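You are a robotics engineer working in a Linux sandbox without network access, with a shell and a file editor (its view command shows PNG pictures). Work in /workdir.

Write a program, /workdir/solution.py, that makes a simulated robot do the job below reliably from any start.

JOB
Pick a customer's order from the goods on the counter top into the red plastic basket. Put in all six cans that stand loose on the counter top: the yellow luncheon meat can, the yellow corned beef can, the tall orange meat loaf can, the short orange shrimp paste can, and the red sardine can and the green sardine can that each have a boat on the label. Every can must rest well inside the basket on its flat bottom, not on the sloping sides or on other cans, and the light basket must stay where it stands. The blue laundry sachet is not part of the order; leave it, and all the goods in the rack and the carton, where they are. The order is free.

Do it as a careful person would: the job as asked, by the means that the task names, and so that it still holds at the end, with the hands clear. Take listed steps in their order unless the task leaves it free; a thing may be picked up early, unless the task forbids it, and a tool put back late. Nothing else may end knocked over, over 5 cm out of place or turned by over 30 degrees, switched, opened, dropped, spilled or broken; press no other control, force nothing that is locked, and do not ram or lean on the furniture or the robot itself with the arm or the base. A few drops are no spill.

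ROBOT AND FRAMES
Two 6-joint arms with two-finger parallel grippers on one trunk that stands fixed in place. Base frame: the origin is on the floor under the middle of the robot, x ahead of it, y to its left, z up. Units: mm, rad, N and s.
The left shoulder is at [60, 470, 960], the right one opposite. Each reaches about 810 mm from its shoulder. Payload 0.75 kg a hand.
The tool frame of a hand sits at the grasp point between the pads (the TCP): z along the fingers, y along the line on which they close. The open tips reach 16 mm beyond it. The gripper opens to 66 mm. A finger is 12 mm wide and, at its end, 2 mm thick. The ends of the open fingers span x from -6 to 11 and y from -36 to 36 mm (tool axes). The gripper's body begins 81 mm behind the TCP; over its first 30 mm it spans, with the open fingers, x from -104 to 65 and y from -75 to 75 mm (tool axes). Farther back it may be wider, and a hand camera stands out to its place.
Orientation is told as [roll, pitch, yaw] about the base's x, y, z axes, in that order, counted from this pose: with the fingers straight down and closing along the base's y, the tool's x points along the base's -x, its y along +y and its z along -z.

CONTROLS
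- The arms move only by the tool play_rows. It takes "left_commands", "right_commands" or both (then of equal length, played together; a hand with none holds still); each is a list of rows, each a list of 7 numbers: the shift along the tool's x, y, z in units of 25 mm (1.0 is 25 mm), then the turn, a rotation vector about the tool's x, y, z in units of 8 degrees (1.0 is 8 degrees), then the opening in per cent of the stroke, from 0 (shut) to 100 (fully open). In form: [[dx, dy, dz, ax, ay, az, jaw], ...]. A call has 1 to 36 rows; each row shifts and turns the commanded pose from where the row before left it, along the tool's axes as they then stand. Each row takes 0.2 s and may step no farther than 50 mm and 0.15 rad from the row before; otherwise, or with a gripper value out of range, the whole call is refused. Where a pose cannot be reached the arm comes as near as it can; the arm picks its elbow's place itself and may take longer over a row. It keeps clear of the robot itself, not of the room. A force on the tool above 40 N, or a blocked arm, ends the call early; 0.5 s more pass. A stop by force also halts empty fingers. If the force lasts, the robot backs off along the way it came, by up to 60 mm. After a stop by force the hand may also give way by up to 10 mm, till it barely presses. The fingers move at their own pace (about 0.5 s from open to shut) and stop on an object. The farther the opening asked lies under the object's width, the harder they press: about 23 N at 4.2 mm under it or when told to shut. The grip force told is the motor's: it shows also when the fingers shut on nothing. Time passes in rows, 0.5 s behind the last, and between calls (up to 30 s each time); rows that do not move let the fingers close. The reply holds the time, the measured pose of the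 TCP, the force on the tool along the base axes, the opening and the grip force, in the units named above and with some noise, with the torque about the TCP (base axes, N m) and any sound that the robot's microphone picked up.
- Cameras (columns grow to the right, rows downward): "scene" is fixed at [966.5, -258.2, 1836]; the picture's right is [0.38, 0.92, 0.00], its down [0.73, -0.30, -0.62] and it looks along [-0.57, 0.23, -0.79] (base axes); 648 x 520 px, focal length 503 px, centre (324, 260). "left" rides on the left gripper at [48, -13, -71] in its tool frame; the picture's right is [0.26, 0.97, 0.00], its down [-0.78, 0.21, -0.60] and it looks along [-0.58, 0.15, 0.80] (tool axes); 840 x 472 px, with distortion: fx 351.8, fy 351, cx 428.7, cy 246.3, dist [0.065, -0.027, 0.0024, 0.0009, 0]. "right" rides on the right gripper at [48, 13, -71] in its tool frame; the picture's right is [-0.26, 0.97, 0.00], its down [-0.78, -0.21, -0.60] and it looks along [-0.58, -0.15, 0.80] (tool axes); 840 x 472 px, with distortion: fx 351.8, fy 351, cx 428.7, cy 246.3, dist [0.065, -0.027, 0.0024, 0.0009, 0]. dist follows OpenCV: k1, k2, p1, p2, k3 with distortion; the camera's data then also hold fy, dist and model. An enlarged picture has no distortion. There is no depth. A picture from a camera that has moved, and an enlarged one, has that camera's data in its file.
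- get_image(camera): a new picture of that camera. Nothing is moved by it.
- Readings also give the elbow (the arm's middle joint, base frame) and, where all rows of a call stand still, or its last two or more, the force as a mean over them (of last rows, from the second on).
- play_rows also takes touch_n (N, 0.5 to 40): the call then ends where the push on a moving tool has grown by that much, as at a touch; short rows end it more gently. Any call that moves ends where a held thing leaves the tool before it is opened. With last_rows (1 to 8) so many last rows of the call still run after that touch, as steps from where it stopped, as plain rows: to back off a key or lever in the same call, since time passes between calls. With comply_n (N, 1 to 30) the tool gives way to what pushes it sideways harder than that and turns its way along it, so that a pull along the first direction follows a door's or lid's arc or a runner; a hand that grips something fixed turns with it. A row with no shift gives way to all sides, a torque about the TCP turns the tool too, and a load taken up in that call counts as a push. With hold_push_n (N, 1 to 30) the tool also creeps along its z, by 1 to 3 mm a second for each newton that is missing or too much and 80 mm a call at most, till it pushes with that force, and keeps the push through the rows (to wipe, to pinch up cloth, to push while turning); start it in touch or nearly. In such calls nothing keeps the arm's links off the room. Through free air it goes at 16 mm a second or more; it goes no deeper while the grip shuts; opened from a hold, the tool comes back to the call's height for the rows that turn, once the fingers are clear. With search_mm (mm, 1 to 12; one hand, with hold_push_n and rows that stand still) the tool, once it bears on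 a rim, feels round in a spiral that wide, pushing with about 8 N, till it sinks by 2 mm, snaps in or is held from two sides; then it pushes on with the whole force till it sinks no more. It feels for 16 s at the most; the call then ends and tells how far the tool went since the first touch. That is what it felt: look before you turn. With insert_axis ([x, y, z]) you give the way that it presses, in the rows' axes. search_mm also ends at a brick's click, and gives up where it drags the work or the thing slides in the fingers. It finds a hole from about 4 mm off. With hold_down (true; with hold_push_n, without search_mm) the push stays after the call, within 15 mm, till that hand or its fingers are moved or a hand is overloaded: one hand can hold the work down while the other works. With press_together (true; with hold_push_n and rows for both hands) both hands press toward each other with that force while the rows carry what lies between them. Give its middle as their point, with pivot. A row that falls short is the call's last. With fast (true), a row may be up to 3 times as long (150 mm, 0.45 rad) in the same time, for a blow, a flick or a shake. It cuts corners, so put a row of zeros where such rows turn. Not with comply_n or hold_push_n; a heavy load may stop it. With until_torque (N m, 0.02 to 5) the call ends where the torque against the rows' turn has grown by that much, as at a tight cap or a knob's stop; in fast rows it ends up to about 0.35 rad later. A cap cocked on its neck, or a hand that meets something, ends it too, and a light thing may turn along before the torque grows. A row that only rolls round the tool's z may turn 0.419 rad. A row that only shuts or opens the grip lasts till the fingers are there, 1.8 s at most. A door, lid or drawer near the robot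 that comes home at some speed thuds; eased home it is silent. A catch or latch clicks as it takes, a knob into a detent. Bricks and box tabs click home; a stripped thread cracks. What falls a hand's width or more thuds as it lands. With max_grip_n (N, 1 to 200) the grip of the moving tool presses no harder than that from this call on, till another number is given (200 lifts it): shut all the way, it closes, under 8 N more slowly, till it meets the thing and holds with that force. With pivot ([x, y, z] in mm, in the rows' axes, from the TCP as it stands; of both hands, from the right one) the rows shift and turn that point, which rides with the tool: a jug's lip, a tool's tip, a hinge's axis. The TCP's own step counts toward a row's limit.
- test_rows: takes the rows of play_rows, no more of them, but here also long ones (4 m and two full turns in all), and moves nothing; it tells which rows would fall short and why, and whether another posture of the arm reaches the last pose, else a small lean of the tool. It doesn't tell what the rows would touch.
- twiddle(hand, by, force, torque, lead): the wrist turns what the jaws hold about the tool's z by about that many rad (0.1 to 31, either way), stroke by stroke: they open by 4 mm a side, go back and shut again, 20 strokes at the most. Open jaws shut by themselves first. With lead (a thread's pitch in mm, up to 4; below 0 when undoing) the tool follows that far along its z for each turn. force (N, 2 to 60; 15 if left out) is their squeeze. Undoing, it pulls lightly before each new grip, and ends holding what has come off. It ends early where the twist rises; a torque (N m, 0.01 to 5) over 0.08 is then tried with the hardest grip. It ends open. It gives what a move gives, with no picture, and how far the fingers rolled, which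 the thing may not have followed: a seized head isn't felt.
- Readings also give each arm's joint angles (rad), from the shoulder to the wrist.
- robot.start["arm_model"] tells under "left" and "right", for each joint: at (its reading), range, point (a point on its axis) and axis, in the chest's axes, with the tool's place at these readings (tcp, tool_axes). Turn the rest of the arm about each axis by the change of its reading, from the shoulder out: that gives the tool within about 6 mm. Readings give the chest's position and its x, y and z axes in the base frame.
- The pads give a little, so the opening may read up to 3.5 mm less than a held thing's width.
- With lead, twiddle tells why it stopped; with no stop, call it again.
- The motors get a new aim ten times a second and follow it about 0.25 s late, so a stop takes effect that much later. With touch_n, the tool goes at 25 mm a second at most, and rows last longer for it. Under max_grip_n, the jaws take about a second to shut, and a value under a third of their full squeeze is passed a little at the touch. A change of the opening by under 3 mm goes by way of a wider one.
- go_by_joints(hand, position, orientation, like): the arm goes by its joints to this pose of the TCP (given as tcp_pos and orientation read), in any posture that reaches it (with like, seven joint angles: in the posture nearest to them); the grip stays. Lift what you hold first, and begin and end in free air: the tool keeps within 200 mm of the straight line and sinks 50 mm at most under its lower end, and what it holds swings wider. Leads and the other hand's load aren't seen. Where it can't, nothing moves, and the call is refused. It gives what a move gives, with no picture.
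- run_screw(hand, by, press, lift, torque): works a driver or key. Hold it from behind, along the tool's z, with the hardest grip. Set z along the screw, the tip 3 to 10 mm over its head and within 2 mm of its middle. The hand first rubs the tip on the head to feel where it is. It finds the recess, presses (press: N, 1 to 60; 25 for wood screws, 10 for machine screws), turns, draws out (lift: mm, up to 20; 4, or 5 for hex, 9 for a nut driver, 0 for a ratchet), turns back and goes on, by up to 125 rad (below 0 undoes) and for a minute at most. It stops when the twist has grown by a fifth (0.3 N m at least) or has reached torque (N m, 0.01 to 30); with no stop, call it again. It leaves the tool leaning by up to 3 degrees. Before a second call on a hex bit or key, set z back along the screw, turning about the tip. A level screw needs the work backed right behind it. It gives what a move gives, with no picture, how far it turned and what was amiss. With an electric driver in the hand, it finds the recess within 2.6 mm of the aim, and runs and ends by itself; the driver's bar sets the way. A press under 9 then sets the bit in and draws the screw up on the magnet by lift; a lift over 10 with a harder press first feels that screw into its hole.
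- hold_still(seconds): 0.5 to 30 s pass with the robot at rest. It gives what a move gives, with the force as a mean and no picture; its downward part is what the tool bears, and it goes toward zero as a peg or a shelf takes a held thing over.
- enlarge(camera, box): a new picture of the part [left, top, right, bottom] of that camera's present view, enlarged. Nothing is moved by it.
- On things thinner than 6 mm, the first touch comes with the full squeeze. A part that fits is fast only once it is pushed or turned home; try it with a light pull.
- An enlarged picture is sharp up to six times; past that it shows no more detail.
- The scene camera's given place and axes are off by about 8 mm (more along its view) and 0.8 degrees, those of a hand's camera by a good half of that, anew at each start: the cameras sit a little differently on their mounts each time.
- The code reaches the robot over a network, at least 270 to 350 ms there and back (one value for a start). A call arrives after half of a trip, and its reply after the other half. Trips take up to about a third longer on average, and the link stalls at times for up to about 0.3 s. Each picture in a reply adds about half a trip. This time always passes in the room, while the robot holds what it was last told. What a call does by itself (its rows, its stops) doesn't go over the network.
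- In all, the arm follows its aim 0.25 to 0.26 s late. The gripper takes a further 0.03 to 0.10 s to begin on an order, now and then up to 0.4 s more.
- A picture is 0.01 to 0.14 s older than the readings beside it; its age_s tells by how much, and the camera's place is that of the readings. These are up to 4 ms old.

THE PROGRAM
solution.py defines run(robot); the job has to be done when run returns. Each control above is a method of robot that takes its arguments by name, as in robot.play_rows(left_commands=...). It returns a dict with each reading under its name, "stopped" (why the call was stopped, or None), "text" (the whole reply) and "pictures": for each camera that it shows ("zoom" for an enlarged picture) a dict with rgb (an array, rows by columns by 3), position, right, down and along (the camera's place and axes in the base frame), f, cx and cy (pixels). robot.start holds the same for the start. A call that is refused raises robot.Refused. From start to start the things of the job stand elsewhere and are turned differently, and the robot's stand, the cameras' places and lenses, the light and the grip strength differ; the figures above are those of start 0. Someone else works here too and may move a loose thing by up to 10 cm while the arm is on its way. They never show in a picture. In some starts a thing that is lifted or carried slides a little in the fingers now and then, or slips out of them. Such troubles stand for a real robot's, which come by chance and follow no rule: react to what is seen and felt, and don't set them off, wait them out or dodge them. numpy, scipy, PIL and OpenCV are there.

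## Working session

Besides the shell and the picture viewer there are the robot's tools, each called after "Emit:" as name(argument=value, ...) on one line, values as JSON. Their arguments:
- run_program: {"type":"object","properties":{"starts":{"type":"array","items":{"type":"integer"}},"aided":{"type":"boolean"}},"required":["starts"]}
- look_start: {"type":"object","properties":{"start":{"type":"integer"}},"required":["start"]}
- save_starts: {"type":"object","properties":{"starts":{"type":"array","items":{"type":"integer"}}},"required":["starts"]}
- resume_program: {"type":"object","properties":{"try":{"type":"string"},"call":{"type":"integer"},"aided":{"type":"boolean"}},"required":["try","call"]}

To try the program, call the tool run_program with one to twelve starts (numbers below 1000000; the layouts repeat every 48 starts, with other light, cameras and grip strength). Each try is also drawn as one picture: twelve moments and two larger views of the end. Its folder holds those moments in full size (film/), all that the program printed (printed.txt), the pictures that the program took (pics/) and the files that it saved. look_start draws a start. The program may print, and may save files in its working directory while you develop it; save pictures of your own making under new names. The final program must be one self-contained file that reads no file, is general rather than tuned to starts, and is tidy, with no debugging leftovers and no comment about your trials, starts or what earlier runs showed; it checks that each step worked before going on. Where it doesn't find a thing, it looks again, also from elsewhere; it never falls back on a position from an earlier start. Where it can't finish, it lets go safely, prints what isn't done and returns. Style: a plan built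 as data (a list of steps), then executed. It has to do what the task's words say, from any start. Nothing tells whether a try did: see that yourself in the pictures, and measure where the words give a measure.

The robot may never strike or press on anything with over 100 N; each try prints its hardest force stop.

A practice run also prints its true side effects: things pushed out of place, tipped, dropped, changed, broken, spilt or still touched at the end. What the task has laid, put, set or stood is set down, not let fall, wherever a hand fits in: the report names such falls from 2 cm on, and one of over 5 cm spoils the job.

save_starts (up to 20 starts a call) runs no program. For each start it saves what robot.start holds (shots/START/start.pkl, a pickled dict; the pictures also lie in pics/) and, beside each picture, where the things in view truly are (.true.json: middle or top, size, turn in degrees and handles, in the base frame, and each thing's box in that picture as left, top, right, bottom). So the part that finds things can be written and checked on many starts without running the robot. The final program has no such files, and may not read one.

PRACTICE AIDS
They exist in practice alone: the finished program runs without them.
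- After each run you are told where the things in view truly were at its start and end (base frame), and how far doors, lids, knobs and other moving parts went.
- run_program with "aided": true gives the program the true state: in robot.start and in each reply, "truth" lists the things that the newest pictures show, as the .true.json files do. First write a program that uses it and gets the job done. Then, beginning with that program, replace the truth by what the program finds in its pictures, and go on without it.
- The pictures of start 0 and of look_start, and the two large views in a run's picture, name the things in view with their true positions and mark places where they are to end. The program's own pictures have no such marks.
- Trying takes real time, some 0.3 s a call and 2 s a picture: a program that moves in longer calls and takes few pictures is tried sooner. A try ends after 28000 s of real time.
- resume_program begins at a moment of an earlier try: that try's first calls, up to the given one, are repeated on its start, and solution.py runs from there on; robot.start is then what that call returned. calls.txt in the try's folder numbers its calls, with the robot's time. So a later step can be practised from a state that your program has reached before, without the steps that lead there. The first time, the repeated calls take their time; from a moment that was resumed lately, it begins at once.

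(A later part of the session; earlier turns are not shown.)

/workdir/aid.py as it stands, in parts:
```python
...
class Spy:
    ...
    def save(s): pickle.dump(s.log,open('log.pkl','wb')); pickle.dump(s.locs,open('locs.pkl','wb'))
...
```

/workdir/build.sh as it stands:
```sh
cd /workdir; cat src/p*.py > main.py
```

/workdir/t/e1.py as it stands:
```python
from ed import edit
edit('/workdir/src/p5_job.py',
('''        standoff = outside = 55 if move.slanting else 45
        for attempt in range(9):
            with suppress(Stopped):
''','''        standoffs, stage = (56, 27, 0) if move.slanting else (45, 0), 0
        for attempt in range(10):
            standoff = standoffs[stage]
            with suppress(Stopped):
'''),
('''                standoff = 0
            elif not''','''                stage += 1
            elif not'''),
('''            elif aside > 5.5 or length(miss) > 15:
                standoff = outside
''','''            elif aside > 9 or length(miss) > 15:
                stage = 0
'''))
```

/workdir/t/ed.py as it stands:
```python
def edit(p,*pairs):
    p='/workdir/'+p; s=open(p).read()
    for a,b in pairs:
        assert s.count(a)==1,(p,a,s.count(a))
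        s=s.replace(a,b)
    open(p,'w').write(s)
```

Emit:
run_program(starts=[28,29,30,32,33,35], aided=true)

```text
start 28: the program ran to its end; ended at 810 s after 345 calls; force stops 0; side effects: none; picture: runs/024_start28/film.png
truly, at the start (base frame, mm): shrimp paste can middle [653.0, -92.0, 947.0], turned 32.0 degrees; plastic basket middle [449.0, 90.0, 963.0], turned -8.0 degrees; luncheon meat can middle [369.0, 376.0, 964.0], turned 178.0 degrees; boat-label sardine can middle [388.0, -240.0, 964.0], turned 18.0 degrees; boat-label sardine can middle [607.0, 273.0, 964.0], turned 122.0 degrees; corned beef can middle [373.0, 460.0, 964.0], turned 32.0 degrees; meat loaf can middle [503.0, -312.0, 964.0], turned -76.0 degrees; red basket handle middle [440.0, 26.0, 1010.0], turned to -0.0 degrees (shut 0.0, open 180.0); cloth drawer middle [398.0, -41.0, 848.0], slid to 0.0 (shut 0.0, open 280.0); price card middle [580.0, -250.0, 920.0], turned -82.0 degrees
truly, at the end (base frame, mm): shrimp paste can middle [485.0, 40.0, 950.0], turned 11.0 degrees; plastic basket middle [451.0, 89.0, 963.0], turned -8.0 degrees; luncheon meat can middle [476.0, 126.0, 967.0], turned -172.0 degrees; boat-label sardine can middle [417.0, 138.0, 967.0], turned 75.0 degrees; boat-label sardine can middle [610.0, 270.0, 964.0], turned 118.0 degrees; corned beef can middle [531.0, 91.0, 967.0], turned 95.0 degrees; meat loaf can middle [421.0, 65.0, 967.0], turned -27.0 degrees; red basket handle middle [441.0, 25.0, 1010.0], turned to -0.0 degrees (shut 0.0, open 180.0)
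truly, parts that move: red basket handle turns from 0 (shut) to 180 (open) degrees: -0 at the start, -0 to -0 on the way, -0 at the end; cloth drawer slides from 0 (shut) to 280 (open) mm: 0 at the start, 0 to 0 on the way, 0 at the end; sardine carton right flap turns from 0 (shut) to 194 (open) degrees: 186 at the start, 185.7 to 186 on the way, 185.7 at the end; sardine carton front flap turns from 0 (shut) to 252 (open) degrees: 248 at the start, 248 to 248 on the way, 248 at the end; sardine carton left flap turns from 0 (shut) to 194 (open) degrees: 186 at the start, 186 to 186 on the way, 186 at the end
Trouble: the fingers could not be set round the red can.
Trouble: the fingers could not be set round the red can.
Trouble: the fingers could not be set round the red can.
Trouble: the can slipped out of the fingers.
Not done: the red can could not be stood in the basket.

start 29: the program ran to its end; ended at 490 s after 248 calls; force stops 0; side effects: none; picture: runs/024_start29/film.png
truly, at the start (base frame, mm): shrimp paste can middle [340.0, -324.0, 947.0], turned -119.0 degrees; plastic basket middle [343.0, 25.0, 963.0], turned 70.0 degrees; luncheon meat can middle [273.0, 307.0, 964.0], turned 131.0 degrees; boat-label sardine can middle [383.0, -224.0, 964.0], turned -43.0 degrees; boat-label sardine can middle [512.0, 250.0, 964.0], turned 159.0 degrees; corned beef can middle [373.0, 282.0, 964.0], turned -98.0 degrees; meat loaf can middle [430.0, -324.0, 964.0], turned -166.0 degrees; sardine carton front flap middle [543.0, 500.0, 983.0], turned to 248.0 degrees (shut 0.0, open 252.0); card drawer middle [398.0, 532.0, 848.0], slid to 0.0 (shut 0.0, open 280.0); fish-label sardine can middle [598.0, 587.0, 968.0], turned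 -92.0 degrees; fish-label sardine can middle [655.0, 471.0, 968.0], turned 2.0 degrees; sardine carton right flap middle [655.0, 329.0, 1017.0], turned to 186.0 degrees (shut 0.0, open 194.0); fish-label sardine can middle [655.0, 413.0, 968.0], turned 92.0 degrees; fish-label sardine can middle [655.0, 529.0, 968.0], turned 19.0 degrees; sardine carton middle [655.0, 500.0, 970.0], turned -90.0 degrees; fish-label sardine can middle [655.0, 587.0, 968.0], turned -163.0 degrees
truly, at the end (base frame, mm): shrimp paste can middle [381.0, -18.0, 950.0], turned -150.0 degrees; plastic basket middle [344.0, 27.0, 963.0], turned 70.0 degrees; luncheon meat can middle [323.0, -54.0, 967.0], turned 72.0 degrees; boat-label sardine can middle [369.0, 105.0, 967.0], turned -4.0 degrees; boat-label sardine can middle [311.0, 66.0, 967.0], turned 169.0 degrees; corned beef can middle [392.0, 47.0, 967.0], turned -138.0 degrees; meat loaf can middle [296.0, -1.0, 967.0], turned -78.0 degrees; red basket handle middle [404.0, 5.0, 1010.0], turned to -0.0 degrees (shut 0.0, open 180.0)
truly, parts that move: sardine carton front flap turns from 0 (shut) to 252 (open) degrees: 248 at the start, 248 to 248 on the way, 248 at the end; card drawer slides from 0 (shut) to 280 (open) mm: 0 at the start, 0 to 0 on the way, 0 at the end; sardine carton right flap turns from 0 (shut) to 194 (open) degrees: 186 at the start, 186 to 186 on the way, 186 at the end; red basket handle turns from 0 (shut) to 180 (open) degrees: -0 at the start, -0 to -0 on the way, -0 at the end; cloth drawer slides from 0 (shut) to 280 (open) mm: 0 at the start, 0 to 0 on the way, 0 at the end
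Trouble: the short can did not come down.

start 30: the program ran to its end; ended at 511 s after 264 calls; force stops 0; side effects: none; picture: runs/024_start30/film.png
truly, at the start (base frame, mm): shrimp paste can middle [532.0, 51.0, 947.0], turned -6.0 degrees; plastic basket middle [447.0, 203.0, 963.0], turned 178.0 degrees; luncheon meat can middle [391.0, 432.0, 964.0], turned -178.0 degrees; boat-label sardine can middle [399.0, -11.0, 964.0], turned 79.0 degrees; boat-label sardine can middle [536.0, 361.0, 964.0], turned -111.0 degrees; corned beef can middle [438.0, 577.0, 964.0], turned -173.0 degrees; meat loaf can middle [468.0, -276.0, 964.0], turned 19.0 degrees; red basket handle middle [449.0, 267.0, 1010.0], turned to -0.0 degrees (shut 0.0, open 180.0); sardine carton front flap middle [643.0, 400.0, 983.0], turned to 248.0 degrees (shut 0.0, open 252.0); card drawer middle [498.0, 432.0, 848.0], slid to 0.0 (shut 0.0, open 280.0)
truly, at the end (base frame, mm): shrimp paste can middle [399.0, 159.0, 950.0], turned -55.0 degrees; plastic basket middle [449.0, 202.0, 963.0], turned 178.0 degrees; luncheon meat can middle [367.0, 216.0, 967.0], turned 171.0 degrees; boat-label sardine can middle [489.0, 246.0, 967.0], turned 170.0 degrees; boat-label sardine can middle [527.0, 185.0, 967.0], turned -131.0 degrees; corned beef can middle [470.0, 161.0, 967.0], turned 157.0 degrees; meat loaf can middle [429.0, 248.0, 967.0], turned 129.0 degrees; red basket handle middle [451.0, 267.0, 1010.0], turned to -0.0 degrees (shut 0.0, open 180.0)
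truly, parts that move: red basket handle turns from 0 (shut) to 180 (open) degrees: -0 at the start, -0 to -0 on the way, -0 at the end; sardine carton front flap turns from 0 (shut) to 252 (open) degrees: 248 at the start, 248 to 248 on the way, 248 at the end; card drawer slides from 0 (shut) to 280 (open) mm: 0 at the start, 0 to 0 on the way, 0 at the end; cloth drawer slides from 0 (shut) to 280 (open) mm: 0 at the start, 0 to 0 on the way, 0 at the end; sardine carton right flap turns from 0 (shut) to 194 (open) degrees: 186 at the start, 186 to 186 on the way, 186 at the end; sardine carton left flap turns from 0 (shut) to 194 (open) degrees: 186 at the start, 186 to 186 on the way, 186 at the end

start 32: the program ran to its end; ended at 479 s after 226 calls; force stops 0; side effects: none; picture: runs/024_start32/film.png
truly, at the start (base frame, mm): shrimp paste can middle [568.0, -317.0, 947.0], turned 31.0 degrees; plastic basket middle [439.0, 0.0, 963.0], turned -90.0 degrees; luncheon meat can middle [411.0, 191.0, 964.0], turned -42.0 degrees; boat-label sardine can middle [409.0, -317.0, 964.0], turned -126.0 degrees; boat-label sardine can middle [470.0, 334.0, 964.0], turned -84.0 degrees; corned beef can middle [414.0, 418.0, 964.0], turned 132.0 degrees; meat loaf can middle [447.0, -406.0, 964.0], turned 152.0 degrees; red basket handle middle [375.0, 0.0, 1010.0], turned to -0.0 degrees (shut 0.0, open 180.0)
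truly, at the end (base frame, mm): shrimp paste can middle [479.0, 37.0, 950.0], turned 112.0 degrees; plastic basket middle [440.0, 1.0, 963.0], turned -90.0 degrees; luncheon meat can middle [411.0, 191.0, 964.0], turned -42.0 degrees; boat-label sardine can middle [413.0, -8.0, 967.0], turned -125.0 degrees; boat-label sardine can middle [416.0, 72.0, 967.0], turned -114.0 degrees; corned beef can middle [479.0, -34.0, 967.0], turned 94.0 degrees; meat loaf can middle [423.0, -76.0, 967.0], turned -158.0 degrees; red basket handle middle [376.0, 1.0, 1010.0], turned to -0.0 degrees (shut 0.0, open 180.0)
truly, parts that move: red basket handle turns from 0 (shut) to 180 (open) degrees: -0 at the start, -0 to -0 on the way, -0 at the end; cloth drawer slides from 0 (shut) to 280 (open) mm: 0 at the start, 0 to 0 on the way, 0 at the end; sardine carton right flap turns from 0 (shut) to 194 (open) degrees: 186 at the start, 186 to 186 on the way, 186 at the end; sardine carton front flap turns from 0 (shut) to 252 (open) degrees: 248 at the start, 248 to 248 on the way, 248 at the end; card drawer slides from 0 (shut) to 280 (open) mm: 0 at the start, 0 to 0 on the way, 0 at the end; sardine carton left flap turns from 0 (shut) to 194 (open) degrees: 186 at the start, 186 to 186 on the way, 186 at the end
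Not done: the yellow can was not found.

start 33: the program ran to its end; ended at 427 s after 227 calls; force stops 6, the hardest at 40 N; side effects: none; picture: runs/024_start33/film.png
truly, at the start (base frame, mm): shrimp paste can middle [419.0, -265.0, 947.0], turned 11.0 degrees; plastic basket middle [475.0, 30.0, 963.0], turned -49.0 degrees; luncheon meat can middle [372.0, 280.0, 964.0], turned 9.0 degrees; boat-label sardine can middle [500.0, -220.0, 964.0], turned 26.0 degrees; boat-label sardine can middle [570.0, 376.0, 964.0], turned 89.0 degrees; corned beef can middle [449.0, 502.0, 964.0], turned 52.0 degrees; meat loaf can middle [581.0, -304.0, 964.0], turned -170.0 degrees; red basket handle middle [426.0, -12.0, 1010.0], turned to -0.0 degrees (shut 0.0, open 180.0)
truly, at the end (base frame, mm): shrimp paste can middle [516.0, 41.0, 950.0], turned 30.0 degrees; plastic basket middle [475.0, 30.0, 963.0], turned -49.0 degrees; luncheon meat can middle [411.0, 83.0, 967.0], turned 20.0 degrees; boat-label sardine can middle [477.0, 97.0, 967.0], turned 55.0 degrees; boat-label sardine can middle [540.0, -20.0, 967.0], turned 60.0 degrees; corned beef can middle [429.0, 16.0, 967.0], turned -27.0 degrees; meat loaf can middle [473.0, -37.0, 967.0], turned -130.0 degrees; red basket handle middle [427.0, -13.0, 1010.0], turned to -0.0 degrees (shut 0.0, open 180.0)
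truly, parts that move: red basket handle turns from 0 (shut) to 180 (open) degrees: -0 at the start, -0 to -0 on the way, -0 at the end; sardine carton right flap turns from 0 (shut) to 194 (open) degrees: 186 at the start, 186 to 186 on the way, 186 at the end; cloth drawer slides from 0 (shut) to 280 (open) mm: 0 at the start, 0 to 0 on the way, 0 at the end; sardine carton front flap turns from 0 (shut) to 252 (open) degrees: 248 at the start, 248 to 248 on the way, 248 at the end; sardine carton left flap turns from 0 (shut) to 194 (open) degrees: 186 at the start, 186 to 186 on the way, 186 at the end; card drawer slides from 0 (shut) to 280 (open) mm: 0 at the start, 0 to 0 on the way, 0 at the end

start 35: the program ran to its end; ended at 537 s after 274 calls; force stops 0; side effects: none; picture: runs/024_start35/film.png
truly, at the start (base frame, mm): shrimp paste can middle [479.0, -133.0, 947.0], turned -104.0 degrees; plastic basket middle [347.0, 58.0, 963.0], turned 178.0 degrees; luncheon meat can middle [357.0, 334.0, 964.0], turned 54.0 degrees; boat-label sardine can middle [328.0, -116.0, 964.0], turned -4.0 degrees; boat-label sardine can middle [353.0, 216.0, 964.0], turned 64.0 degrees; corned beef can middle [462.0, 311.0, 964.0], turned -89.0 degrees; meat loaf can middle [474.0, -300.0, 964.0], turned 43.0 degrees; red basket handle middle [349.0, 122.0, 1010.0], turned to -0.0 degrees (shut 0.0, open 180.0); price card middle [580.0, -350.0, 920.0], turned -82.0 degrees; sardine carton front flap middle [543.0, 400.0, 983.0], turned to 248.0 degrees (shut 0.0, open 252.0); sardine carton right flap middle [655.0, 229.0, 1017.0], turned to 186.0 degrees (shut 0.0, open 194.0)
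truly, at the end (base frame, mm): shrimp paste can middle [393.0, 100.0, 950.0], turned -114.0 degrees; plastic basket middle [347.0, 59.0, 963.0], turned 178.0 degrees; luncheon meat can middle [431.0, 53.0, 967.0], turned 52.0 degrees; boat-label sardine can middle [308.0, 19.0, 967.0], turned -43.0 degrees; boat-label sardine can middle [371.0, 21.0, 967.0], turned 112.0 degrees; corned beef can middle [261.0, 77.0, 967.0], turned -78.0 degrees; meat loaf can middle [326.0, 101.0, 967.0], turned 71.0 degrees; red basket handle middle [349.0, 123.0, 1010.0], turned to -0.0 degrees (shut 0.0, open 180.0); cloth drawer middle [398.0, -141.0, 848.0], slid to 0.0 (shut 0.0, open 280.0)
truly, parts that move: red basket handle turns from 0 (shut) to 180 (open) degrees: -0 at the start, -0 to -0 on the way, -0 at the end; sardine carton front flap turns from 0 (shut) to 252 (open) degrees: 248 at the start, 248 to 248 on the way, 248 at the end; sardine carton right flap turns from 0 (shut) to 194 (open) degrees: 186 at the start, 186 to 186 on the way, 186 at the end; card drawer slides from 0 (shut) to 280 (open) mm: 0 at the start, 0 to 0 on the way, 0 at the end; cloth drawer slides from 0 (shut) to 280 (open) mm: 0 at the start, 0 to 0 on the way, 0 at the end
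Trouble: the can slipped out of the fingers.
```

```bash
cd /workdir/t && sed -i "s#/workdir/src#src#" e1.py && python e1.py && cd .. && sh build.sh && cat src/p3b_find.py; grep -v '^   lo' runs/024_start32/notes.txt | cut -c1-230
```

```text
# ---------------------------------------------------------------- finding things

GLIMPSED, SEEN, SURE = 0.38, 0.5, 0.62      # the least scores of a can
MIDDLE = np.array([450, 50, RIM_Z])


@dataclass
class Sighting:
    can: Can
    score: float
    view: View

    def clashes(self, other):
        """Whether the two cannot both be true."""
        a, b = (line(can.foot, can.lid, 7)[2:5] for can in (self.can, other.can))
        lids = self.view.pixels(np.array([self.can.lid, other.can.lid]))
        return (length(a[:, None, :2] - b[:, :2]).min() < 2 * CAN_R - 10
                or self.view is other.view and abs(lids[0] - lids[1]) < 15 * self.view.scale(self.can.lid))


def finger_edges(opening, reach):
    """For either finger, the ends of its outline's edges in the tool frame: (finger, edge, end, xyz)."""
    far, near, outer = np.array([[-1.7, 0, 16], [7.8, 0, 16], [7.8, 3, 16]]) + (0, opening / 2, 0)
    edges = np.array([(far, near), (far, far + np.multiply((-0.347, 0.093, -1), reach)),
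                      (outer, outer + np.multiply((0.22, 0.377, -1), reach))])
    return np.array([edges * (1, side, 1) for side in (-1, 1)])


def finger_score(view, shift, blur):
    """How well the open fingers' outline fits a view in the tool frame, if the camera sits off by a shift."""
    total = 0
    for side, edges in zip((-1, 1), finger_edges(STROKE, 30)):
        for ends, inward in zip(edges, ((0, 0, -2), (2, 0, 0), (-1.4, -1.4 * side, 0))):
            curve = line(*ends, 13) - shift[:, None]
            total += (view.edge(curve, blur) + view.colour("dark", curve + inward, blur)
                      - view.colour("dark", curve - inward, blur)) / 6
    return total


def counter_grid(spacing, *more):
    return grid(np.arange(230, 760, spacing), np.arange(-580, 780, spacing), *more)


def basket_score(view, pose, blur):
    """How well a basket's outline parts red from the rest. A fourth figure in the pose raises it."""
    rise = pose[..., 3:].sum(-1, keepdims=True)
    rings = [at_height(oval(pose[..., :3], axes, 90), z + rise) for axes, z in
             ((RIM_AXES, RIM_Z - RIM_R), (HANDLE_AXES, HANDLE_Z - RIM_R), (np.add(FLOOR_AXES, 1), COUNTER_Z + 2))]
    rim, handle, foot = (view.pixels(ring) for ring in rings)
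    outward = 1j * np.exp(1j * np.angle(np.roll(rim, -1, -1) - np.roll(rim, 1, -1)))
    depth = ((rings[0] - view.position[..., None, :]) * view.axes[..., None, 2, :]).sum(-1)
    raised = np.maximum(((handle - rim) / outward).real * (np.arange(90) >= 45), 0)
    outline = rim + outward * np.maximum(raised + RIM_R * view.lens[0, 0] / depth, ((foot - rim) / outward).real)
    inside, outside = (view.sample("red", outline + side * (1 + blur) * outward, blur) for side in (-1, 1))
    return (inside - outside).mean(-1)


def find_basket(view, height_doubt, rng):
    """The basket's pose and its seeming height over the counter, or None."""
    guesses = counter_grid(12, np.arange(0, np.pi, np.pi / 10), [0])
    guesses = guesses[view.colour("red", at_height(oval(guesses[:, :3], RIM_AXES, 12), RIM_Z), BLURS[2]) > 0.4]
    if not len(guesses):
        return None
    score, scale = partial(basket_score, view), view.scale(np.r_[guesses[0, :2], RIM_Z])
    rough, _ = peaks(score, guesses, (10, 10, 0.2, height_doubt), scale, rng, 2)[0]
    pose, value = max((fit(score, rough + (0, 0, turn, 0), (6, 6, 0.1, height_doubt), scale, rng, rounds=20)
                       for turn in (0, np.pi) * 2), key=lambda found: found[1])
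    return pose if value > 0.4 else None


def carton_score(view, xy, blur):
    """How well a carton's flaps fit the brown in a view."""
    (x, y), total = CARTON_HALF, 0
    flaps = [[(-x, s * y, 100), (x, s * y, 100), (x, s * (y + SIDE_FLAP), 92), (-x, s * (y + SIDE_FLAP), 92)] for s in (-1, 1)]
    flaps.append([(-x, -y, 100), (-x, y, 100), (-x - FRONT_FLAP, y, 14), (-x - FRONT_FLAP, -y, 14)])
    for corners, weight in zip(np.array(flaps, float), (1.5, 0.5, 0.5)):
        origin = at_height(xy, COUNTER_Z)[:, None]
        for k in range(4):
            side = origin + line(corners[k - 1], corners[k], 15)
            inward = corners[(k + 1) % 4] - corners[k]
            inward *= 5 / length(inward)
            total += weight / 4 * (view.edge(side, blur) + view.colour("card", side + inward, blur)
                                   - view.colour("card", side - inward, blur))
            total += weight / 8 * view.colour("card", side + 5 * inward, blur)
    return total


def find_carton(views, rng):
    def score(xy, blur):
        return sum(carton_score(view, xy, blur) for view in views)

    guesses = grid(np.arange(600, 900, 8), np.arange(150, 700, 8))
    xy, value = peaks(score, guesses, (6, 6), views[0].scale(np.array([700, 300, CARTON_Z])), rng, 3)[0]
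    return xy if value > 0.9 else None


def find_sachet(view):
    spots = grid(np.arange(450, 800, 5), np.arange(-350, 500, 5))
    blue = view.colour("blue", at_height(oval(at_height(spots, 0), 18, 8), COUNTER_Z + 5), BLURS[2])
    return spots[blue > 0.8 * blue.max()].mean(0) if blue.max() > 0.4 else None


def label_score(view, can):
    """A bonus where a can's side has the colour of its kind and its lid has not, else a penalty.

    A part of the tall orange can looks like the short one, but the colour goes on beyond it.
    """
    shape = CanShape(view, can.lid, can.axis, can.height)
    side, lid = (view.colour(can.colour, points, BLURS[0]) for points in (shape.label(), shape.face(17)))
    beyond = view.colour("orange", shape.label(1.12, 1.4), BLURS[0]) if can.kind == "short" else 0
    return 0.5 * np.minimum(side, 0.15) + 0.4 * np.minimum(side, 0.45) - 0.4 * lid - np.minimum(beyond, 0.3) - 0.1


def can_score(view, can, blur):
    return CanShape(view, can.lid, can.axis, can.height).along_outline(partial(view.edge, blur=blur))


def lid_score(view, can, blur):
    return view.edge(CanShape(view, can.lid, can.axis, can.height).face(CAN_R - 0.4, 40), blur)


def shows(view, can, colour):
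    """The share of a can's place in the picture that has some colour."""
    shape = CanShape(view, can.lid, can.axis, can.height)
    return view.colour(colour, shape.face(15) if can.in_basket else shape.label(), BLURS[0])


def ends_are_right(view, lid, axis, height):
    """Whether the pull tab is at the end taken for the lid; None where neither end shows well."""
    shape = CanShape(view, lid, axis, height)
    if dot(unit(view.position - shape.end), shape.axis) < 0.3 or view.colour("open", shape.face(15), 0) < 0.9:
        return None
    has_tab = sum(view.edge(side, BLURS[0]) for side in shape.tab_sides()).max() > 0.48
    return has_tab != shape.flipped.item()


def known_cans(view, scene, kinds, rng):
    """Sightings of the scene's cans about where they should be. Of packed ones only the lids show."""
    for can in (can for can in scene.cans if can.kind in kinds):
        def at(pose):
            return replace(can, xy=pose[..., :2], lying=None if can.upright else pose[..., 2])

        def score(poses, blur):
            return (lid_score if can.packed else can_score)(view, at(poses), blur)

        pose, value = best_fit(3, score, np.r_[can.xy, can.lying or 0], (4, 4, 0.1), view.scale(can.lid), rng,
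                               rounds=9, count=150)
        if not can.packed:
            yield Sighting(at(pose), value + label_score(view, at(pose)) + 0.1, view)
        elif value > 0.38 and length(pose[:2] - can.xy) > 8:
            inside = depth_inside(scene.basket, FLOOR_AXES, pose[:2]) > CAN_R - 2
            yield Sighting(replace(at(pose), packed=inside), value + 0.2, view)
        else:
            hidden = can.top < RIM_Z and shows(view, can, "red") < 0.85
            yield Sighting(can, max(value + 0.25, hidden * (SURE + 0.01)), view)


def zones(view, scene):
    """The places in a view where a can may be: (on the counter, False) and (in the basket, True)."""
    spots = counter_grid(4)
    spots = spots[view.sample("open", view.pixels(at_height(spots, COUNTER_Z + CAN_R)[:, None]), 0)[:, 0] > 0]
    if scene.carton is not None:
        spots = spots[(abs(spots - scene.carton) > np.add(CARTON_HALF, 15)).any(1)]
    depth = depth_inside(scene.basket, RIM_AXES, spots)
    return (spots[depth < -12], False), (spots[depth > CAN_R], True)


def standing_cans(view, scene, kinds, rng):
    for (spots, in_basket), alike in product(zones(view, scene), (kinds - {"short"}, kinds & {"short"})):
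        def score(xy, blur):
            return can_score(view, Can(min(alike), xy, in_basket), blur)

        for xy, value in peaks(score, spots, (3, 3), view.scale(MIDDLE), rng, 14 - 7 * in_basket) if alike else ():
            for can in (Can(kind, xy, in_basket) for kind in sorted(alike)):
                yield Sighting(can, value + label_score(view, can), view)


def lying_cans(view, scene, kinds, rng):
    """Where no end shows, the foot is taken to be the end nearer to where the can toppled."""
    for (spots, in_basket), kind in product(zones(view, scene), sorted(kinds)):
        def score(poses, blur):
            can = Can(kind, poses[:, :2], in_basket, poses[:, 2])
            return can_score(view, can, blur) + label_score(view, can)

        if len(spots):
            middles = at_height(oval(spots, 20, 8), COUNTER_Z + CAN_R)
            spots = spots[view.colour(Can(kind, spots).colour, middles, BLURS[2]) > 0.15]
        guesses = np.vstack([at_height(spots, turn) for turn in np.arange(0, np.pi, np.pi / 14)])
        for pose, value in peaks(score, guesses, (3, 3, 0.12), view.scale(MIDDLE), rng, 6):
            can = Can(kind, pose[:2], in_basket, pose[2])
            right = ends_are_right(view, can.lid, can.axis, can.height)
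            can.ends_known = right is not None
            if right is None:
                ways = [can.xy - old.xy for old in scene.cans if old.kind == kind and not old.packed]
                right = dot(min(ways, key=length, default=0), heading(can.lying)) >= 0
            can.lying += 0 if right else np.pi
            yield Sighting(can, value - 0.08, view)


def choose(sightings, least):
    """The best sightings that do not clash and that the order has room for."""
    chosen = []
    for new in sorted(sightings, key=lambda sighting: -sighting.score):
        if (new.score > least and new.can.kind in lacking(old.can for old in chosen)
                and not any(new.clashes(old) for old in chosen)):
            chosen.append(new)
    return chosen


def pinpoint(view, can, lid, axis, doubt, sway, rng):
    """The lid and the axis of a can close by, from a guess at both, and the clearness of its outline.

    A seam or the rim's inner edge can pass for the outline, so what lies just beyond it counts too.
    """
    guess, spread, scale = np.r_[lid, axis], np.r_[doubt, sway], view.scale(lid)

    def score(tries, blur):
        shape = CanShape(view, tries[:, :3], unit(tries[:, 3:]), can.height)
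        beyond = sum(view.colour(can.colour, shape.flank(sign, 1.5 + blur / scale), blur) for sign in (-1, 1))
        beyond += view.edge(shape.crest(1.2), BLURS[0]) * (blur < scale / 2)
        return (shape.along_outline(partial(view.edge, blur=blur)) - 0.1 * beyond
                - 0.012 * (((tries - guess) / spread) ** 2).sum(-1))

    fine = np.minimum(spread, np.repeat((2.0, 0.06), 3))
    rough = peaks(score, guess + spread * rng.normal(size=(5000, 6)), fine, scale, rng, 4)[0][0]
    best, _ = best_fit(3, score, rough, fine, scale, rng, rounds=10, count=250)
    shape = CanShape(view, best[:3], unit(best[3:]), can.height)
    edges, shown = (shape.along_outline(partial(measure, blur=BLURS[0]))
                    for measure in (view.edge, partial(view.colour, "open")))
    return best[:3], unit(best[3:]), edges / max(shown, 0.5)


  look_at 11 [436.6  17. ] left
  look_at 15 [436.6  17. ] right
FIX 20 basket [438.8   2.4] 272 (array([439.,   0.]), -90.0) carton [762.8 410.7] [755. 400.] sachet [690.3 -52.1] shift [  2.2 -14.6  -5.7] drift {'left': array([-0.3,  0.2,  0. ]), 'right': array([ 0.3, -0.2,  0. ])} twist [arra
  look_at 25 [438.8   2.4] None
  look_at 29 [380.  50.] None
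  look_at 33 [408.  191.8] None
  look_at 37 [380. 300.] None
  look_at 41 [ 380. -200.] None
  look_at 45 [380. 550.] None
  look_at 49 [ 380. -450.] None
  look_at 53 [600.  50.] None
  look_at 57 [600. 300.] None
  look_at 61 [ 600. -200.] None
  look_at 65 [600. 550.] None
  look_at 69 [ 600. -450.] None
SURVEY 73 t179 cpu45 red[467, 344] e10; short[569, -324] e7; orange[448, -415] e9; green[409, -324] e7; yellow[410, 431] e14 | scores [0.87, 0.78, 0.75, 0.7, 0.65]
PLAN 73 cpu64 [('r', 'short', 'short[478, 38]P'), ('l', 'yellow', 'yellow[481, -34]P'), ('r', 'green', 'green[412, -4]P'), ('l', 'red', 'red[418, 71]P'), ('r', 'orange', 'orange[424, -73]P')]
MOVE 73 t179 right short[569, -324] [-30.  41.   0.] -> short[478, 38]P [50. 41.  0.] depth 14.0 0.0  
   shut 83 w 52.6 F [-3.3 -2.1  4.9]
   open 93 place [477.   42.  925.1] err [ 1.7  2.  10.8] F [5.9 7.4 9.8]
SURVEY 104 t253 cpu81 short[481, 41]P e4; red[467, 344] e10; orange[448, -415] e9; green[409, -324] e7; yellow[409, 432] e14 | scores [1.04, 0.97, 0.86, 0.81, 0.75]
MOVE 104 t253 left yellow[410, 431] [-10.  41.   0.] -> yellow[481, -34]P [-50.  41.   0.] depth 14.0 0.0  
   shut 116 w 52.6 F [-4.2 -1.9  1.5]
   open 126 place [484.1 -29.3 922.4] err [-0.9 -1.   4.6] F [ 13.8 -15.9   5.8]
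SURVEY 136 t316 cpu99 red[468, 344] e10; yellow[481, -35]P e3; short[481, 41]P e4; orange[448, -415] e9; green[409, -324] e7 | scores [0.98, 0.95, 0.87, 0.85, 0.8]
MOVE 136 t316 right green[409, -324] [20. 28.  0.] -> green[412, -4]P [20. 28.  0.] depth 14.0 0.0  
   shut 146 w 52.5 F [ 4.6  2.1 11.3]
   open 156 place [413.   -1.5 925.8] err [-0.9  2.   8.2] F [ 6.9 12.4  7.6]
SURVEY 167 t372 cpu115 red[468, 344] e10; yellow[481, -35]P e3; green[414, -2]P e6; orange[447, -415] e9; short[481, 41]P e4 | scores [0.98, 0.93, 0.93, 0.91, 0.87]
MOVE 167 t372 left red[467, 344] [-20.  10.   0.] -> red[418, 71]P [-50.  10.   0.] depth 14.0 0.0  
   shut 177 w 52.3 F [-3.   2.1  3.5]
   open 187 place [417.5  73.8 923.7] err [ 1.4 -0.5  3. ] F [ 17.1 -19.4   4.8]
SURVEY 197 t424 cpu128 red[418, 71]P e2; yellow[481, -35]P e3; green[414, -2]P e6; orange[447, -415] e9; short[481, 41]P e4 | scores [0.97, 0.92, 0.91, 0.91, 0.84]
MOVE 197 t424 right orange[448, -415] [10. 10.  0.] -> orange[424, -73]P [60. 10.  0.] depth 14.0 0.0  
   shut 206 w 52.9 F [2.5 1.  9.2]
   open 216 place [423.3 -72.8 917.7] err [0.  0.8 0.5] F [19.6 20.1  4.7]
SURVEY 226 t477 cpu143 orange[424, -71]P e5; red[418, 71]P e2; yellow[481, -35]P e3; green[414, -2]P e6; short[481, 41]P e4 | scores [0.97, 0.96, 0.91, 0.91, 0.84]
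PLAN 226 cpu143 []
END t477 calls 226 cpu 143 [('short', 19.3, 0, 923.0), ('yellow', -97.1, 0, 920.0), ('green', 36.6, 0, 923.0), ('red', 14.0, 0, 923.0), ('yellow', 19.6, 0, 923.0), ('orange', 13.6, 0, 923.0)]
!! 226 Not done: the yellow can was not found.
```

```bash
cd /workdir && cat src/p3a_view.py
```

```text
# ---------------------------------------------------------------- pictures

BLURS = np.array([0.6, 1.2, 2.4, 4.8, 9.6])
MAP_UNIT = np.float32(4000)         # maps are kept as whole numbers

COUNTER_RGB = (0.62, 0.55, 0.46)
COUNTER_SAMPLES = grid(np.arange(400, 700, 15), np.arange(-450, 600, 15), [COUNTER_Z])

# Least and greatest hue in degrees, least and greatest saturation, least brightness.
COLOURS = {"yellow": (33, 60, 0.56, 2, 0.25), "orange": (14, 28, 0.48, 2, 0.2), "red": (-15, 12, 0.48, 2, 0.1),
           "green": (85, 185, 0.16, 2, 0.04), "card": (24, 34, 0.42, 0.6, 0.15), "blue": (195, 235, 0.5, 2, 0.1),
           "bare": (22, 44, 0.12, 0.42, 0.2)}


def step(x):
    return np.clip(x + 0.5, 0, 1)


def edge_maps(rgb):
    """The slopes of a picture, with doubled angles: as they are, and compared with their surroundings."""
    slopes = 0
    for plane, weight in zip(cv2.split(cv2.cvtColor(rgb, cv2.COLOR_RGB2Lab)), (0.25, 0.375, 0.375)):
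        x, y = cv2.Scharr(plane, -1, 1, 0, scale=weight), cv2.Scharr(plane, -1, 0, 1, scale=weight)
        slopes += np.dstack([x * x - y * y, 2 * x * y])
    strength = np.sqrt(cv2.magnitude(*cv2.split(slopes))) + 1e-6
    slopes /= (strength * (cv2.GaussianBlur(strength, (0, 0), 3) * 2 + 14))[..., None]
    yield "edge", slopes
    yield "strength", strength / 1000


def colour_maps(rgb):
    hue, saturation, value = cv2.split(cv2.cvtColor(rgb, cv2.COLOR_RGB2HSV))
    hue = (hue + 60) % 360 - 60
    for name, (first, last, low, high, bright) in COLOURS.items():
        yield name, (step(np.minimum(hue - first, last - hue) / 3) * step(value / bright - 1)
                     * step(np.minimum(saturation - low, high - saturation) / 0.1))
    yield "dark", step((0.3 - value) / 0.3)
    yield "robot", np.float32((value < 0.42) & (saturation < 0.2))
    yield "open", np.ones_like(value)


def pick_out(image, pixels):
    flat = pixels.reshape(-1, pixels.shape[-1]).astype(np.complex64)
    values = np.concatenate([cv2.remap(image, part.real, part.imag, cv2.INTER_LINEAR)
                             for part in np.array_split(flat, len(flat) // 30000 + 1)])
    return values.reshape(pixels.shape + values.shape[2:])


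class View:
    """A picture with its camera, and maps of its edges and colours."""

    def __init__(self, picture):
        self.position = np.array(picture["position"], float)
        self.axes = Rotation.from_matrix([picture[k] for k in ("right", "down", "along")]).as_matrix()
        f, cx, cy = (picture[k] for k in ("f", "cx", "cy"))
        self.lens = np.array([[f, 0, cx], [0, picture.get("fy", f), cy], [0, 0, 1]])
        rgb = np.float32(picture["rgb"]) / 255
        if "dist" in picture:
            rgb = cv2.remap(rgb, *cv2.initUndistortRectifyMap(self.lens, np.array(picture["dist"], float), None, self.lens,
                                                              rgb.shape[1::-1], cv2.CV_32FC1),
                            cv2.INTER_LINEAR, borderMode=cv2.BORDER_REPLICATE)
        cv2.GaussianBlur(rgb, (0, 0), 0.7, rgb)
        rgb *= self.balance(rgb)
        self.maps = {(name, 0): np.int16(values * MAP_UNIT) for find in (edge_maps, colour_maps) for name, values in find(rgb)}

    def balance(self, rgb):
        """The gains that take out the camera's colour cast, judged by the bare counter."""
        rgb = pick_out(rgb, self.pixels(COUNTER_SAMPLES))
        bare = rgb[(rgb.min(1) > 0.55 * rgb.max(1)) & (rgb.max(1) > 0.35) & (rgb[:, 0] > rgb[:, 2])]
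        return COUNTER_RGB / np.median(bare, 0) if len(bare) > 40 else 1

    def carry(self, turn, shift):
        """Turns the camera about the origin, then shifts it."""
        self.position, self.axes = turn @ self.position + shift, self.axes @ turn.T

    def levelling(self):
        """The turn of the camera that brings the room's straight edges onto the base's axes."""
        power = (self.maps["strength", 0] * (1000 / MAP_UNIT)) ** 2
        slopes = unit(np.float32(self.maps["edge", 0])) * power[..., None]
        mean, total = (cv2.GaussianBlur(m, (0, 0), 2.5) for m in (slopes, power))
        curved = np.uint8(self.maps["robot", 0] + self.maps["red", 0] > 0.3 * MAP_UNIT)
        curved[[0, -1]] = curved[:, [0, -1]] = 1
        rows, columns = np.nonzero((length(mean) > 0.93 * total) & (power > 60)
                                   & (cv2.dilate(curved, np.ones((11, 11))) == 0))
        across = heading(np.arctan2(*mean[rows, columns].T[::-1]) / 2)
        planes = unit(np.c_[across, -dot(across, np.c_[columns, rows])] @ self.lens @ self.axes)
        vector = np.zeros(3)
        for slack in np.radians(np.geomspace(5, 0.7, 14)):
            normals = planes @ rotation(vector).T
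            nearest = np.eye(3)[abs(normals).argmin(1)]
            miss, slope = dot(normals, nearest), np.cross(normals, nearest)
            weighted = slope.T / (1 + (miss / slack) ** 2) ** 2
            vector -= np.linalg.solve(weighted @ slope + 0.1 * np.eye(3), weighted @ miss)
        return rotation(vector)

    def ignore(self, corners):
        """Blanks out something that is in the way, given its corners."""
        pixels = self.pixels(corners)
        hull = cv2.convexHull(np.int32(np.c_[pixels.real, pixels.imag]))
        for name in ("edge", "open"):
            cv2.fillConvexPoly(self.maps[name, 0], hull, (0, 0))
            cv2.polylines(self.maps[name, 0], [hull], True, (0, 0), 9)

    def scale(self, point):
        """Pixels to the millimetre at a point."""
        return self.lens[0, 0] / length(point - self.position)

    def pixels(self, points):
        """Picture places as complex numbers, column + row j."""
        seen = (points - self.position[..., None, :]) @ np.swapaxes(self.lens @ self.axes, -1, -2)
        return (seen[..., 0] + 1j * seen[..., 1]) / np.maximum(seen[..., 2], 1e-3)

    def sample(self, name, pixels, blur):
        if (name, blur) not in self.maps:
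            self.maps[name, blur] = cv2.GaussianBlur(self.maps[name, 0], (0, 0), blur)
        return pick_out(self.maps[name, blur], pixels) / MAP_UNIT

    def colour(self, name, points, blur):
        """The share of the points that show a colour."""
        return self.sample(name, self.pixels(points), blur).mean(-1)

    def edge(self, curve, blur):
        """How well a curve follows an edge: about 1 on a clear one, about 0 on bare or busy ground."""
        pixels = self.pixels(curve)
        edges = self.sample("edge", (pixels[..., 1:] + pixels[..., :-1]) / 2, blur)
        along = np.exp(2j * np.angle(np.diff(pixels)))
        return -(edges[..., 0] * along.real + edges[..., 1] * along.imag).mean(-1) * np.hypot(1, blur / 1.2)


def blur_for(doubt):
    return BLURS[abs(np.log(BLURS / (0.3 * doubt))).argmin()]


def fit(score, guess, spread, pixels_per_mm, rng, rounds=14, count=400):
    """Climbs to the best score from about a guess; returns the figures found and their score.

    The pictures are blurred at first to match the doubt in the first figures, which are places.
    """
    mean, spread = np.array(guess, float), np.array(spread, float)
    cover, best, best_score = np.diag(spread ** 2), mean, -np.inf
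    for _ in range(rounds):
        blur = blur_for(pixels_per_mm * np.sqrt(np.diag(cover)[:2].mean()))
        tries = np.vstack([best, rng.multivariate_normal(mean, cover, count)])
        order = np.argsort(0.01 * (((tries - guess) / spread) ** 2).sum(-1) - score(tries, blur))
        elite, best = tries[order[:count // 12]], tries[order[0]]
        mean, cover = elite.mean(0), 0.2 * cover + 0.8 * np.cov(elite.T)
    return best, float(score(best[None], BLURS[0])[0])


def best_fit(repeats, *problem, **options):
    return max((fit(*problem, **options) for _ in range(repeats)), key=lambda found: found[1])


def peaks(score, guesses, spread, pixels_per_mm, rng, count):
    """Climbs from the best few of many guesses, taking only one from each neighbourhood."""
    if not len(guesses):
        return []
    blur = blur_for(2 * spread[0] * pixels_per_mm)
    values = np.concatenate([score(part, blur) for part in np.array_split(guesses, len(guesses) // 2000 + 1)])
    found = []
    while len(found) < count and values.max() > -np.inf:
        guess = guesses[values.argmax()]
        found.append(fit(score, guess, spread, pixels_per_mm, rng, rounds=8, count=150))
        values[length(guesses[:, :2] - guess[:2]) < 6 * spread[0]] = -np.inf
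    return sorted(found, key=lambda peak: -peak[1])


class CanShape:
    """Curves on cans with these lid centres and axes, measured from the end that a camera faces."""

    def __init__(self, view, lid, axis, height):
        over = dot(view.position - lid, axis)[..., None]
        toward = view.position - lid - over * axis
        self.flipped, self.open = over < -height, (over > 0) | (over < -height)
        self.end, self.axis = lid - self.flipped * height * axis, np.where(self.flipped, -axis, axis)
        self.height, self.front = height, unit(toward)
        self.side = np.cross(self.axis, self.front)
        self.half = np.arccos(np.minimum(CAN_R / length(toward), 0.95))[..., None]
        self.end_on = np.clip((CAN_R + 18 - length(toward)) / 16, 0, 1) * self.open[..., 0]

    def points(self, angle, depth, radius=CAN_R - 0.4):
        angle, depth = np.broadcast_arrays(angle, depth)
        return (self.end[..., None, :] - depth[..., None] * self.axis[..., None, :]
                + radius * (np.cos(angle)[..., None] * self.front[..., None, :]
                            + np.sin(angle)[..., None] * self.side[..., None, :]))

    def near_arc(self, depth):
        return self.points(self.half * np.linspace(-1, 1, 13), depth)

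    def crest(self, beyond=0.0):
        """The outline of the nearer end against what lies behind it."""
        along = np.linspace(-1, 1, 19)
        angle = np.where(self.open, np.pi + (np.pi - self.half) * along, self.half * along)
        return self.points(angle, 0.5 - 0.5 * beyond, CAN_R - 0.4 + beyond)

    def flank(self, sign, beyond=0.0):
        return self.points(sign * self.half, np.linspace(4, self.height - 4, 11), CAN_R - 0.8 + beyond)

    def label(self, first=0.15, last=0.9):
        across, down = grid(np.linspace(-0.85, 0.85, 7), np.linspace(first, last, 5)).T
        return self.points(self.half * across, self.height * down)

    def face(self, radius, count=12):
        return self.points(np.linspace(0, 2 * np.pi, count), 2.0, radius)

    def along_outline(self, measure):
        """The weighted mean of some measure over the curves that show as edges. End on, only the crest does."""
        crest = measure(self.crest())
        whole = (0.26 * crest + 0.2 * measure(self.near_arc(3.5)) + 0.14 * measure(self.near_arc(self.height - 0.5))
                 + 0.2 * measure(self.flank(-1)) + 0.2 * measure(self.flank(1)))
        return whole + self.end_on * (0.8 * crest - whole)

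    def tab_sides(self):
        """The long sides of a pull tab on the nearer end, at every turn and a few heights."""
        x = np.linspace(-8, 19, 14)
        y = np.interp(x, (0, 11, 20), (8.4, 6.3, 2.3))
        turn, depth, aside = grid(np.radians(np.arange(0, 360, 5)), np.arange(0.5, 4), (-1.5, 0, 1.5)).T[..., None]
        return [self.points(turn + sign * np.arctan2(y, x), depth, np.hypot(x, y)[:, None])
                + aside[..., None] * self.side for sign in (-1, 1)]
```

```bash
cd /workdir && cat t/show.py | head -30; ls runs/024_start32/pics/*.png | head -30 | xargs -n1 basename | tr '\n' ' '; sed -n 20,40p runs/024_start32/calls.txt | cut -c1-100; ls t; cat dev.py | head -60
```

```text
import sys; sys.path.insert(0,'/workdir')
from vis import *
run=sys.argv[1]; a,b=int(sys.argv[2]),int(sys.argv[3]); ims=[]
for e in shots(run):
    if a<=e['n']<=b and e['tag']!='survey':
        im=lib.load(e['file'])['rgb'].copy(); cv2.putText(im,'%d %s'%(e['n'],e['tag']),(5,25),0,0.8,(0,255,0),2); ims.append(im)
sheet(ims,3,scale=float(sys.argv[4]) if len(sys.argv)>4 else .7)
000_left.png 000_right.png 000_scene.png 009_scene.png 010_zoom.png 011_zoom.png 012_zoom.png 013_zoom.png 016_left.png 021_right.png 025_scene.png 026_scene.png 027_zoom.png 028_zoom.png 029_zoom.png 030_zoom.png 033_left.png 038_left.png 044_left.png 049_left.png 054_right.png 059_left.png 064_right.png 069_left.png 075_left.png 080_right.png 085_left.png 090_right.png 095_right.png 096_scene.png 20 37.9 s get_image
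21 42.7 s get_image
22 43.1 s enlarge
23 43.6 s enlarge
24 44.1 s enlarge
25 44.5 s enlarge
26 56.1 s play_rows
27 56.4 s get_image
28 60.9 s play_rows
29 61.9 s go_by_joints
30 66.2 s play_rows
31 66.5 s get_image
32 69.5 s play_rows
33 70.5 s go_by_joints
34 74.9 s play_rows
35 75.2 s get_image
36 78.2 s play_rows
37 79.3 s go_by_joints
38 84.6 s play_rows
39 84.9 s get_image
40 88.4 s play_rows
bask.py
bmove.py
camerr.py
cart.py
col.py
conf.py
conf2.py
crop.py
deep.py
deep2.py
depth.py
e1.py
e2.py
e3.py
e4.py
ed.py
fing.py
gaps.py
hover.py
joints.py
jumps.py
lie.py
load.py
loc.py
locv.py
mem.py
moved.py
pack.py
place.py
place2.py
plan.py
prof.py
reg.py
show.py
surv.py
surv2.py
tab.py
tab2.py
top2.py
topple.py
import json, numpy as np
KIND={'luncheon meat can':'yellow','corned beef can':'yellow','meat loaf can':'orange','shrimp paste can':'short'}
def carton_of(things):
    for t in things:
        if t['name']=='sardine carton': return np.array(t["centre"][:2])
        if t['name']=='sardine carton front flap': return np.array([t['centre'][0]+112,t["centre"][1]])
        if t['name']=='card drawer': return np.array([t['centre'][0]+257,t["centre"][1]-32])
CARTON={0:(805,400),4:(805,400),5:(755,400),8:(755,400)}
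def true_scene(M,s):
    allt=sum((json.load(open(f'/workdir/shots/{s}/pics/000_{c}.true.json'))['things'] for c in ('scene','left','right')),[])
    b=[t for t in allt if t['name']=='plastic basket'][0]
    cans={(t['name'],*t['centre'][:2]) for t in allt if t['name'].endswith(' can') and 'fish' not in t['name']}
    cs=[M.Can(KIND.get(n,'red' if y>b['centre'][1] else 'green'),np.array([x,y])) for n,x,y in sorted(cans)]
    car=carton_of(allt)
    if car is None and s in CARTON: car=np.array(CARTON[s],float)
    return M.Scene(np.array([*b['centre'][:2],np.radians(b['yaw'])]),cs,car)
```

```bash
cd /workdir && python -c "
from PIL import Image
a=Image.open('runs/024_start32/pics/026_scene.png'); b=Image.open('runs/024_start32/pics/044_left.png')
c=Image.new('RGB',(648+840,520)); c.paste(a,(0,0)); c.paste(b,(648,0)); c.save('v/a.png')"; cat t/surv2.py; cat t/surv.py | head -50
```

```text
import sys,time; sys.path.insert(0,'/workdir')
from vis import *
for s in range(int(sys.argv[1]),36,2):
    if f'runs/015_start{s}' in RUNS: continue
    v=M.View(lib.load(f'shots/{s}/pics/000_scene.png')); T=dev.true_scene(M,s)
    b=M.find_basket(v,12,rng)
    if b is None: print(s,'NO BASKET'); continue
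    v.position[2]-=b[3]; off=b[:2]-T.basket[:2]; v.position[:2]-=off; b[:2]-=off; c=M.find_carton([v],rng)
    head='%d off %s dz %.0f yaw %.1f %.2f carton %s'%(s,off.round(),b[3],np.degrees(M.wrap(b[2]-T.basket[2])),M.basket_score(v,b[:3],.6),c if c is None else (c[:2]-(T.carton[:2] if T.carton is not None else 0)).round()); b=b[:3]
    spots=M.counter_grid(4); spots=spots[(M.depth_inside(b,M.RIM_AXES,spots)<-12)]
    if c is not None: spots=spots[(abs(spots-c[:2])>np.add(M.CARTON_HALF,15)).any(1)]
    sg=list(M.standing_cans(v,spots,False,rng)); ch=M.choose(v,sg,M.ORDER); out=[]
    for can,val in ch:
        n=min(T.cans,key=lambda t:M.length(t.xy-can.xy)); d=can.xy-n.xy
        out.append('%s%.2f'%(can.kind[0],val)+('/%.0f'%M.length(d) if M.length(d)<18 and n.kind==can.kind else ' BAD %s@%.0f %s'%(n.kind,M.length(d),can.xy.round())))
    rest=sorted([(round(float(val),2),can.kind,can.xy.round().tolist()) for can,val in sg if not any(M.clash(v,can,o) for o,_ in ch)])[::-1][:1]
    print(head,'|',len(ch),' '.join(out),rest if rest[0][0]>.4 else '')
import sys,time; sys.path.insert(0,'/workdir')
from vis import *
ims=[]
for run in RUNS[int(sys.argv[1])::2]:
  for k in (0,):
    S=surveys(run)[k]; t0=time.time(); v=M.View(stitched(S)); T=scene_of(S[-1]); t1=time.time()
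    b=M.find_basket(v,12,rng); v.position[2]-=b[3]; off=b[:2]-T.basket[:2]; v.position[:2]-=off; b[:2]-=off;t2=time.time(); c=M.find_carton([v],rng); t3=time.time(); sa=M.find_sachet(v)
    print(run[5:],'basket',off,'dz %.0f yaw %.1f'%(b[3],np.degrees(M.wrap(b[2]-T.basket[2]))),'%.2f'%M.basket_score(v,b[:3],.6),'carton',c[:2]-(T.carton[:2] if T.carton is not None else 0),'sachet',sa); b=b[:3]
    spots=M.counter_grid(4); spots=spots[(M.depth_inside(b,M.RIM_AXES,spots)<-12)&(abs(spots-c[:2])>np.add(M.CARTON_HALF,15)).any(1)]
    sg=list(M.standing_cans(v,spots,False,rng)); ch=M.choose(v,sg,M.ORDER); out=[]
    for can,val in ch:
        n=min(T.cans,key=lambda t:M.length(t.xy-can.xy)); d=can.xy-n.xy
        out.append('%s %.2f'%(can.kind,val)+(' (%.0f,%.0f)'%tuple(d) if M.length(d)<18 and n.kind==can.kind else ' BAD %s@%.0f'%(n.kind,M.length(d))))
    print('   ',len(ch),' | '.join(out))
    rest=sorted([(round(float(val),2),can.kind,can.xy.round().tolist()) for can,val in sg if not any(M.clash(v,can,o) for o,_ in ch)])[::-1][:2]; print('      rest',rest)
print('t',t1-t0,t2-t1,t3-t2,time.time()-t3)
```

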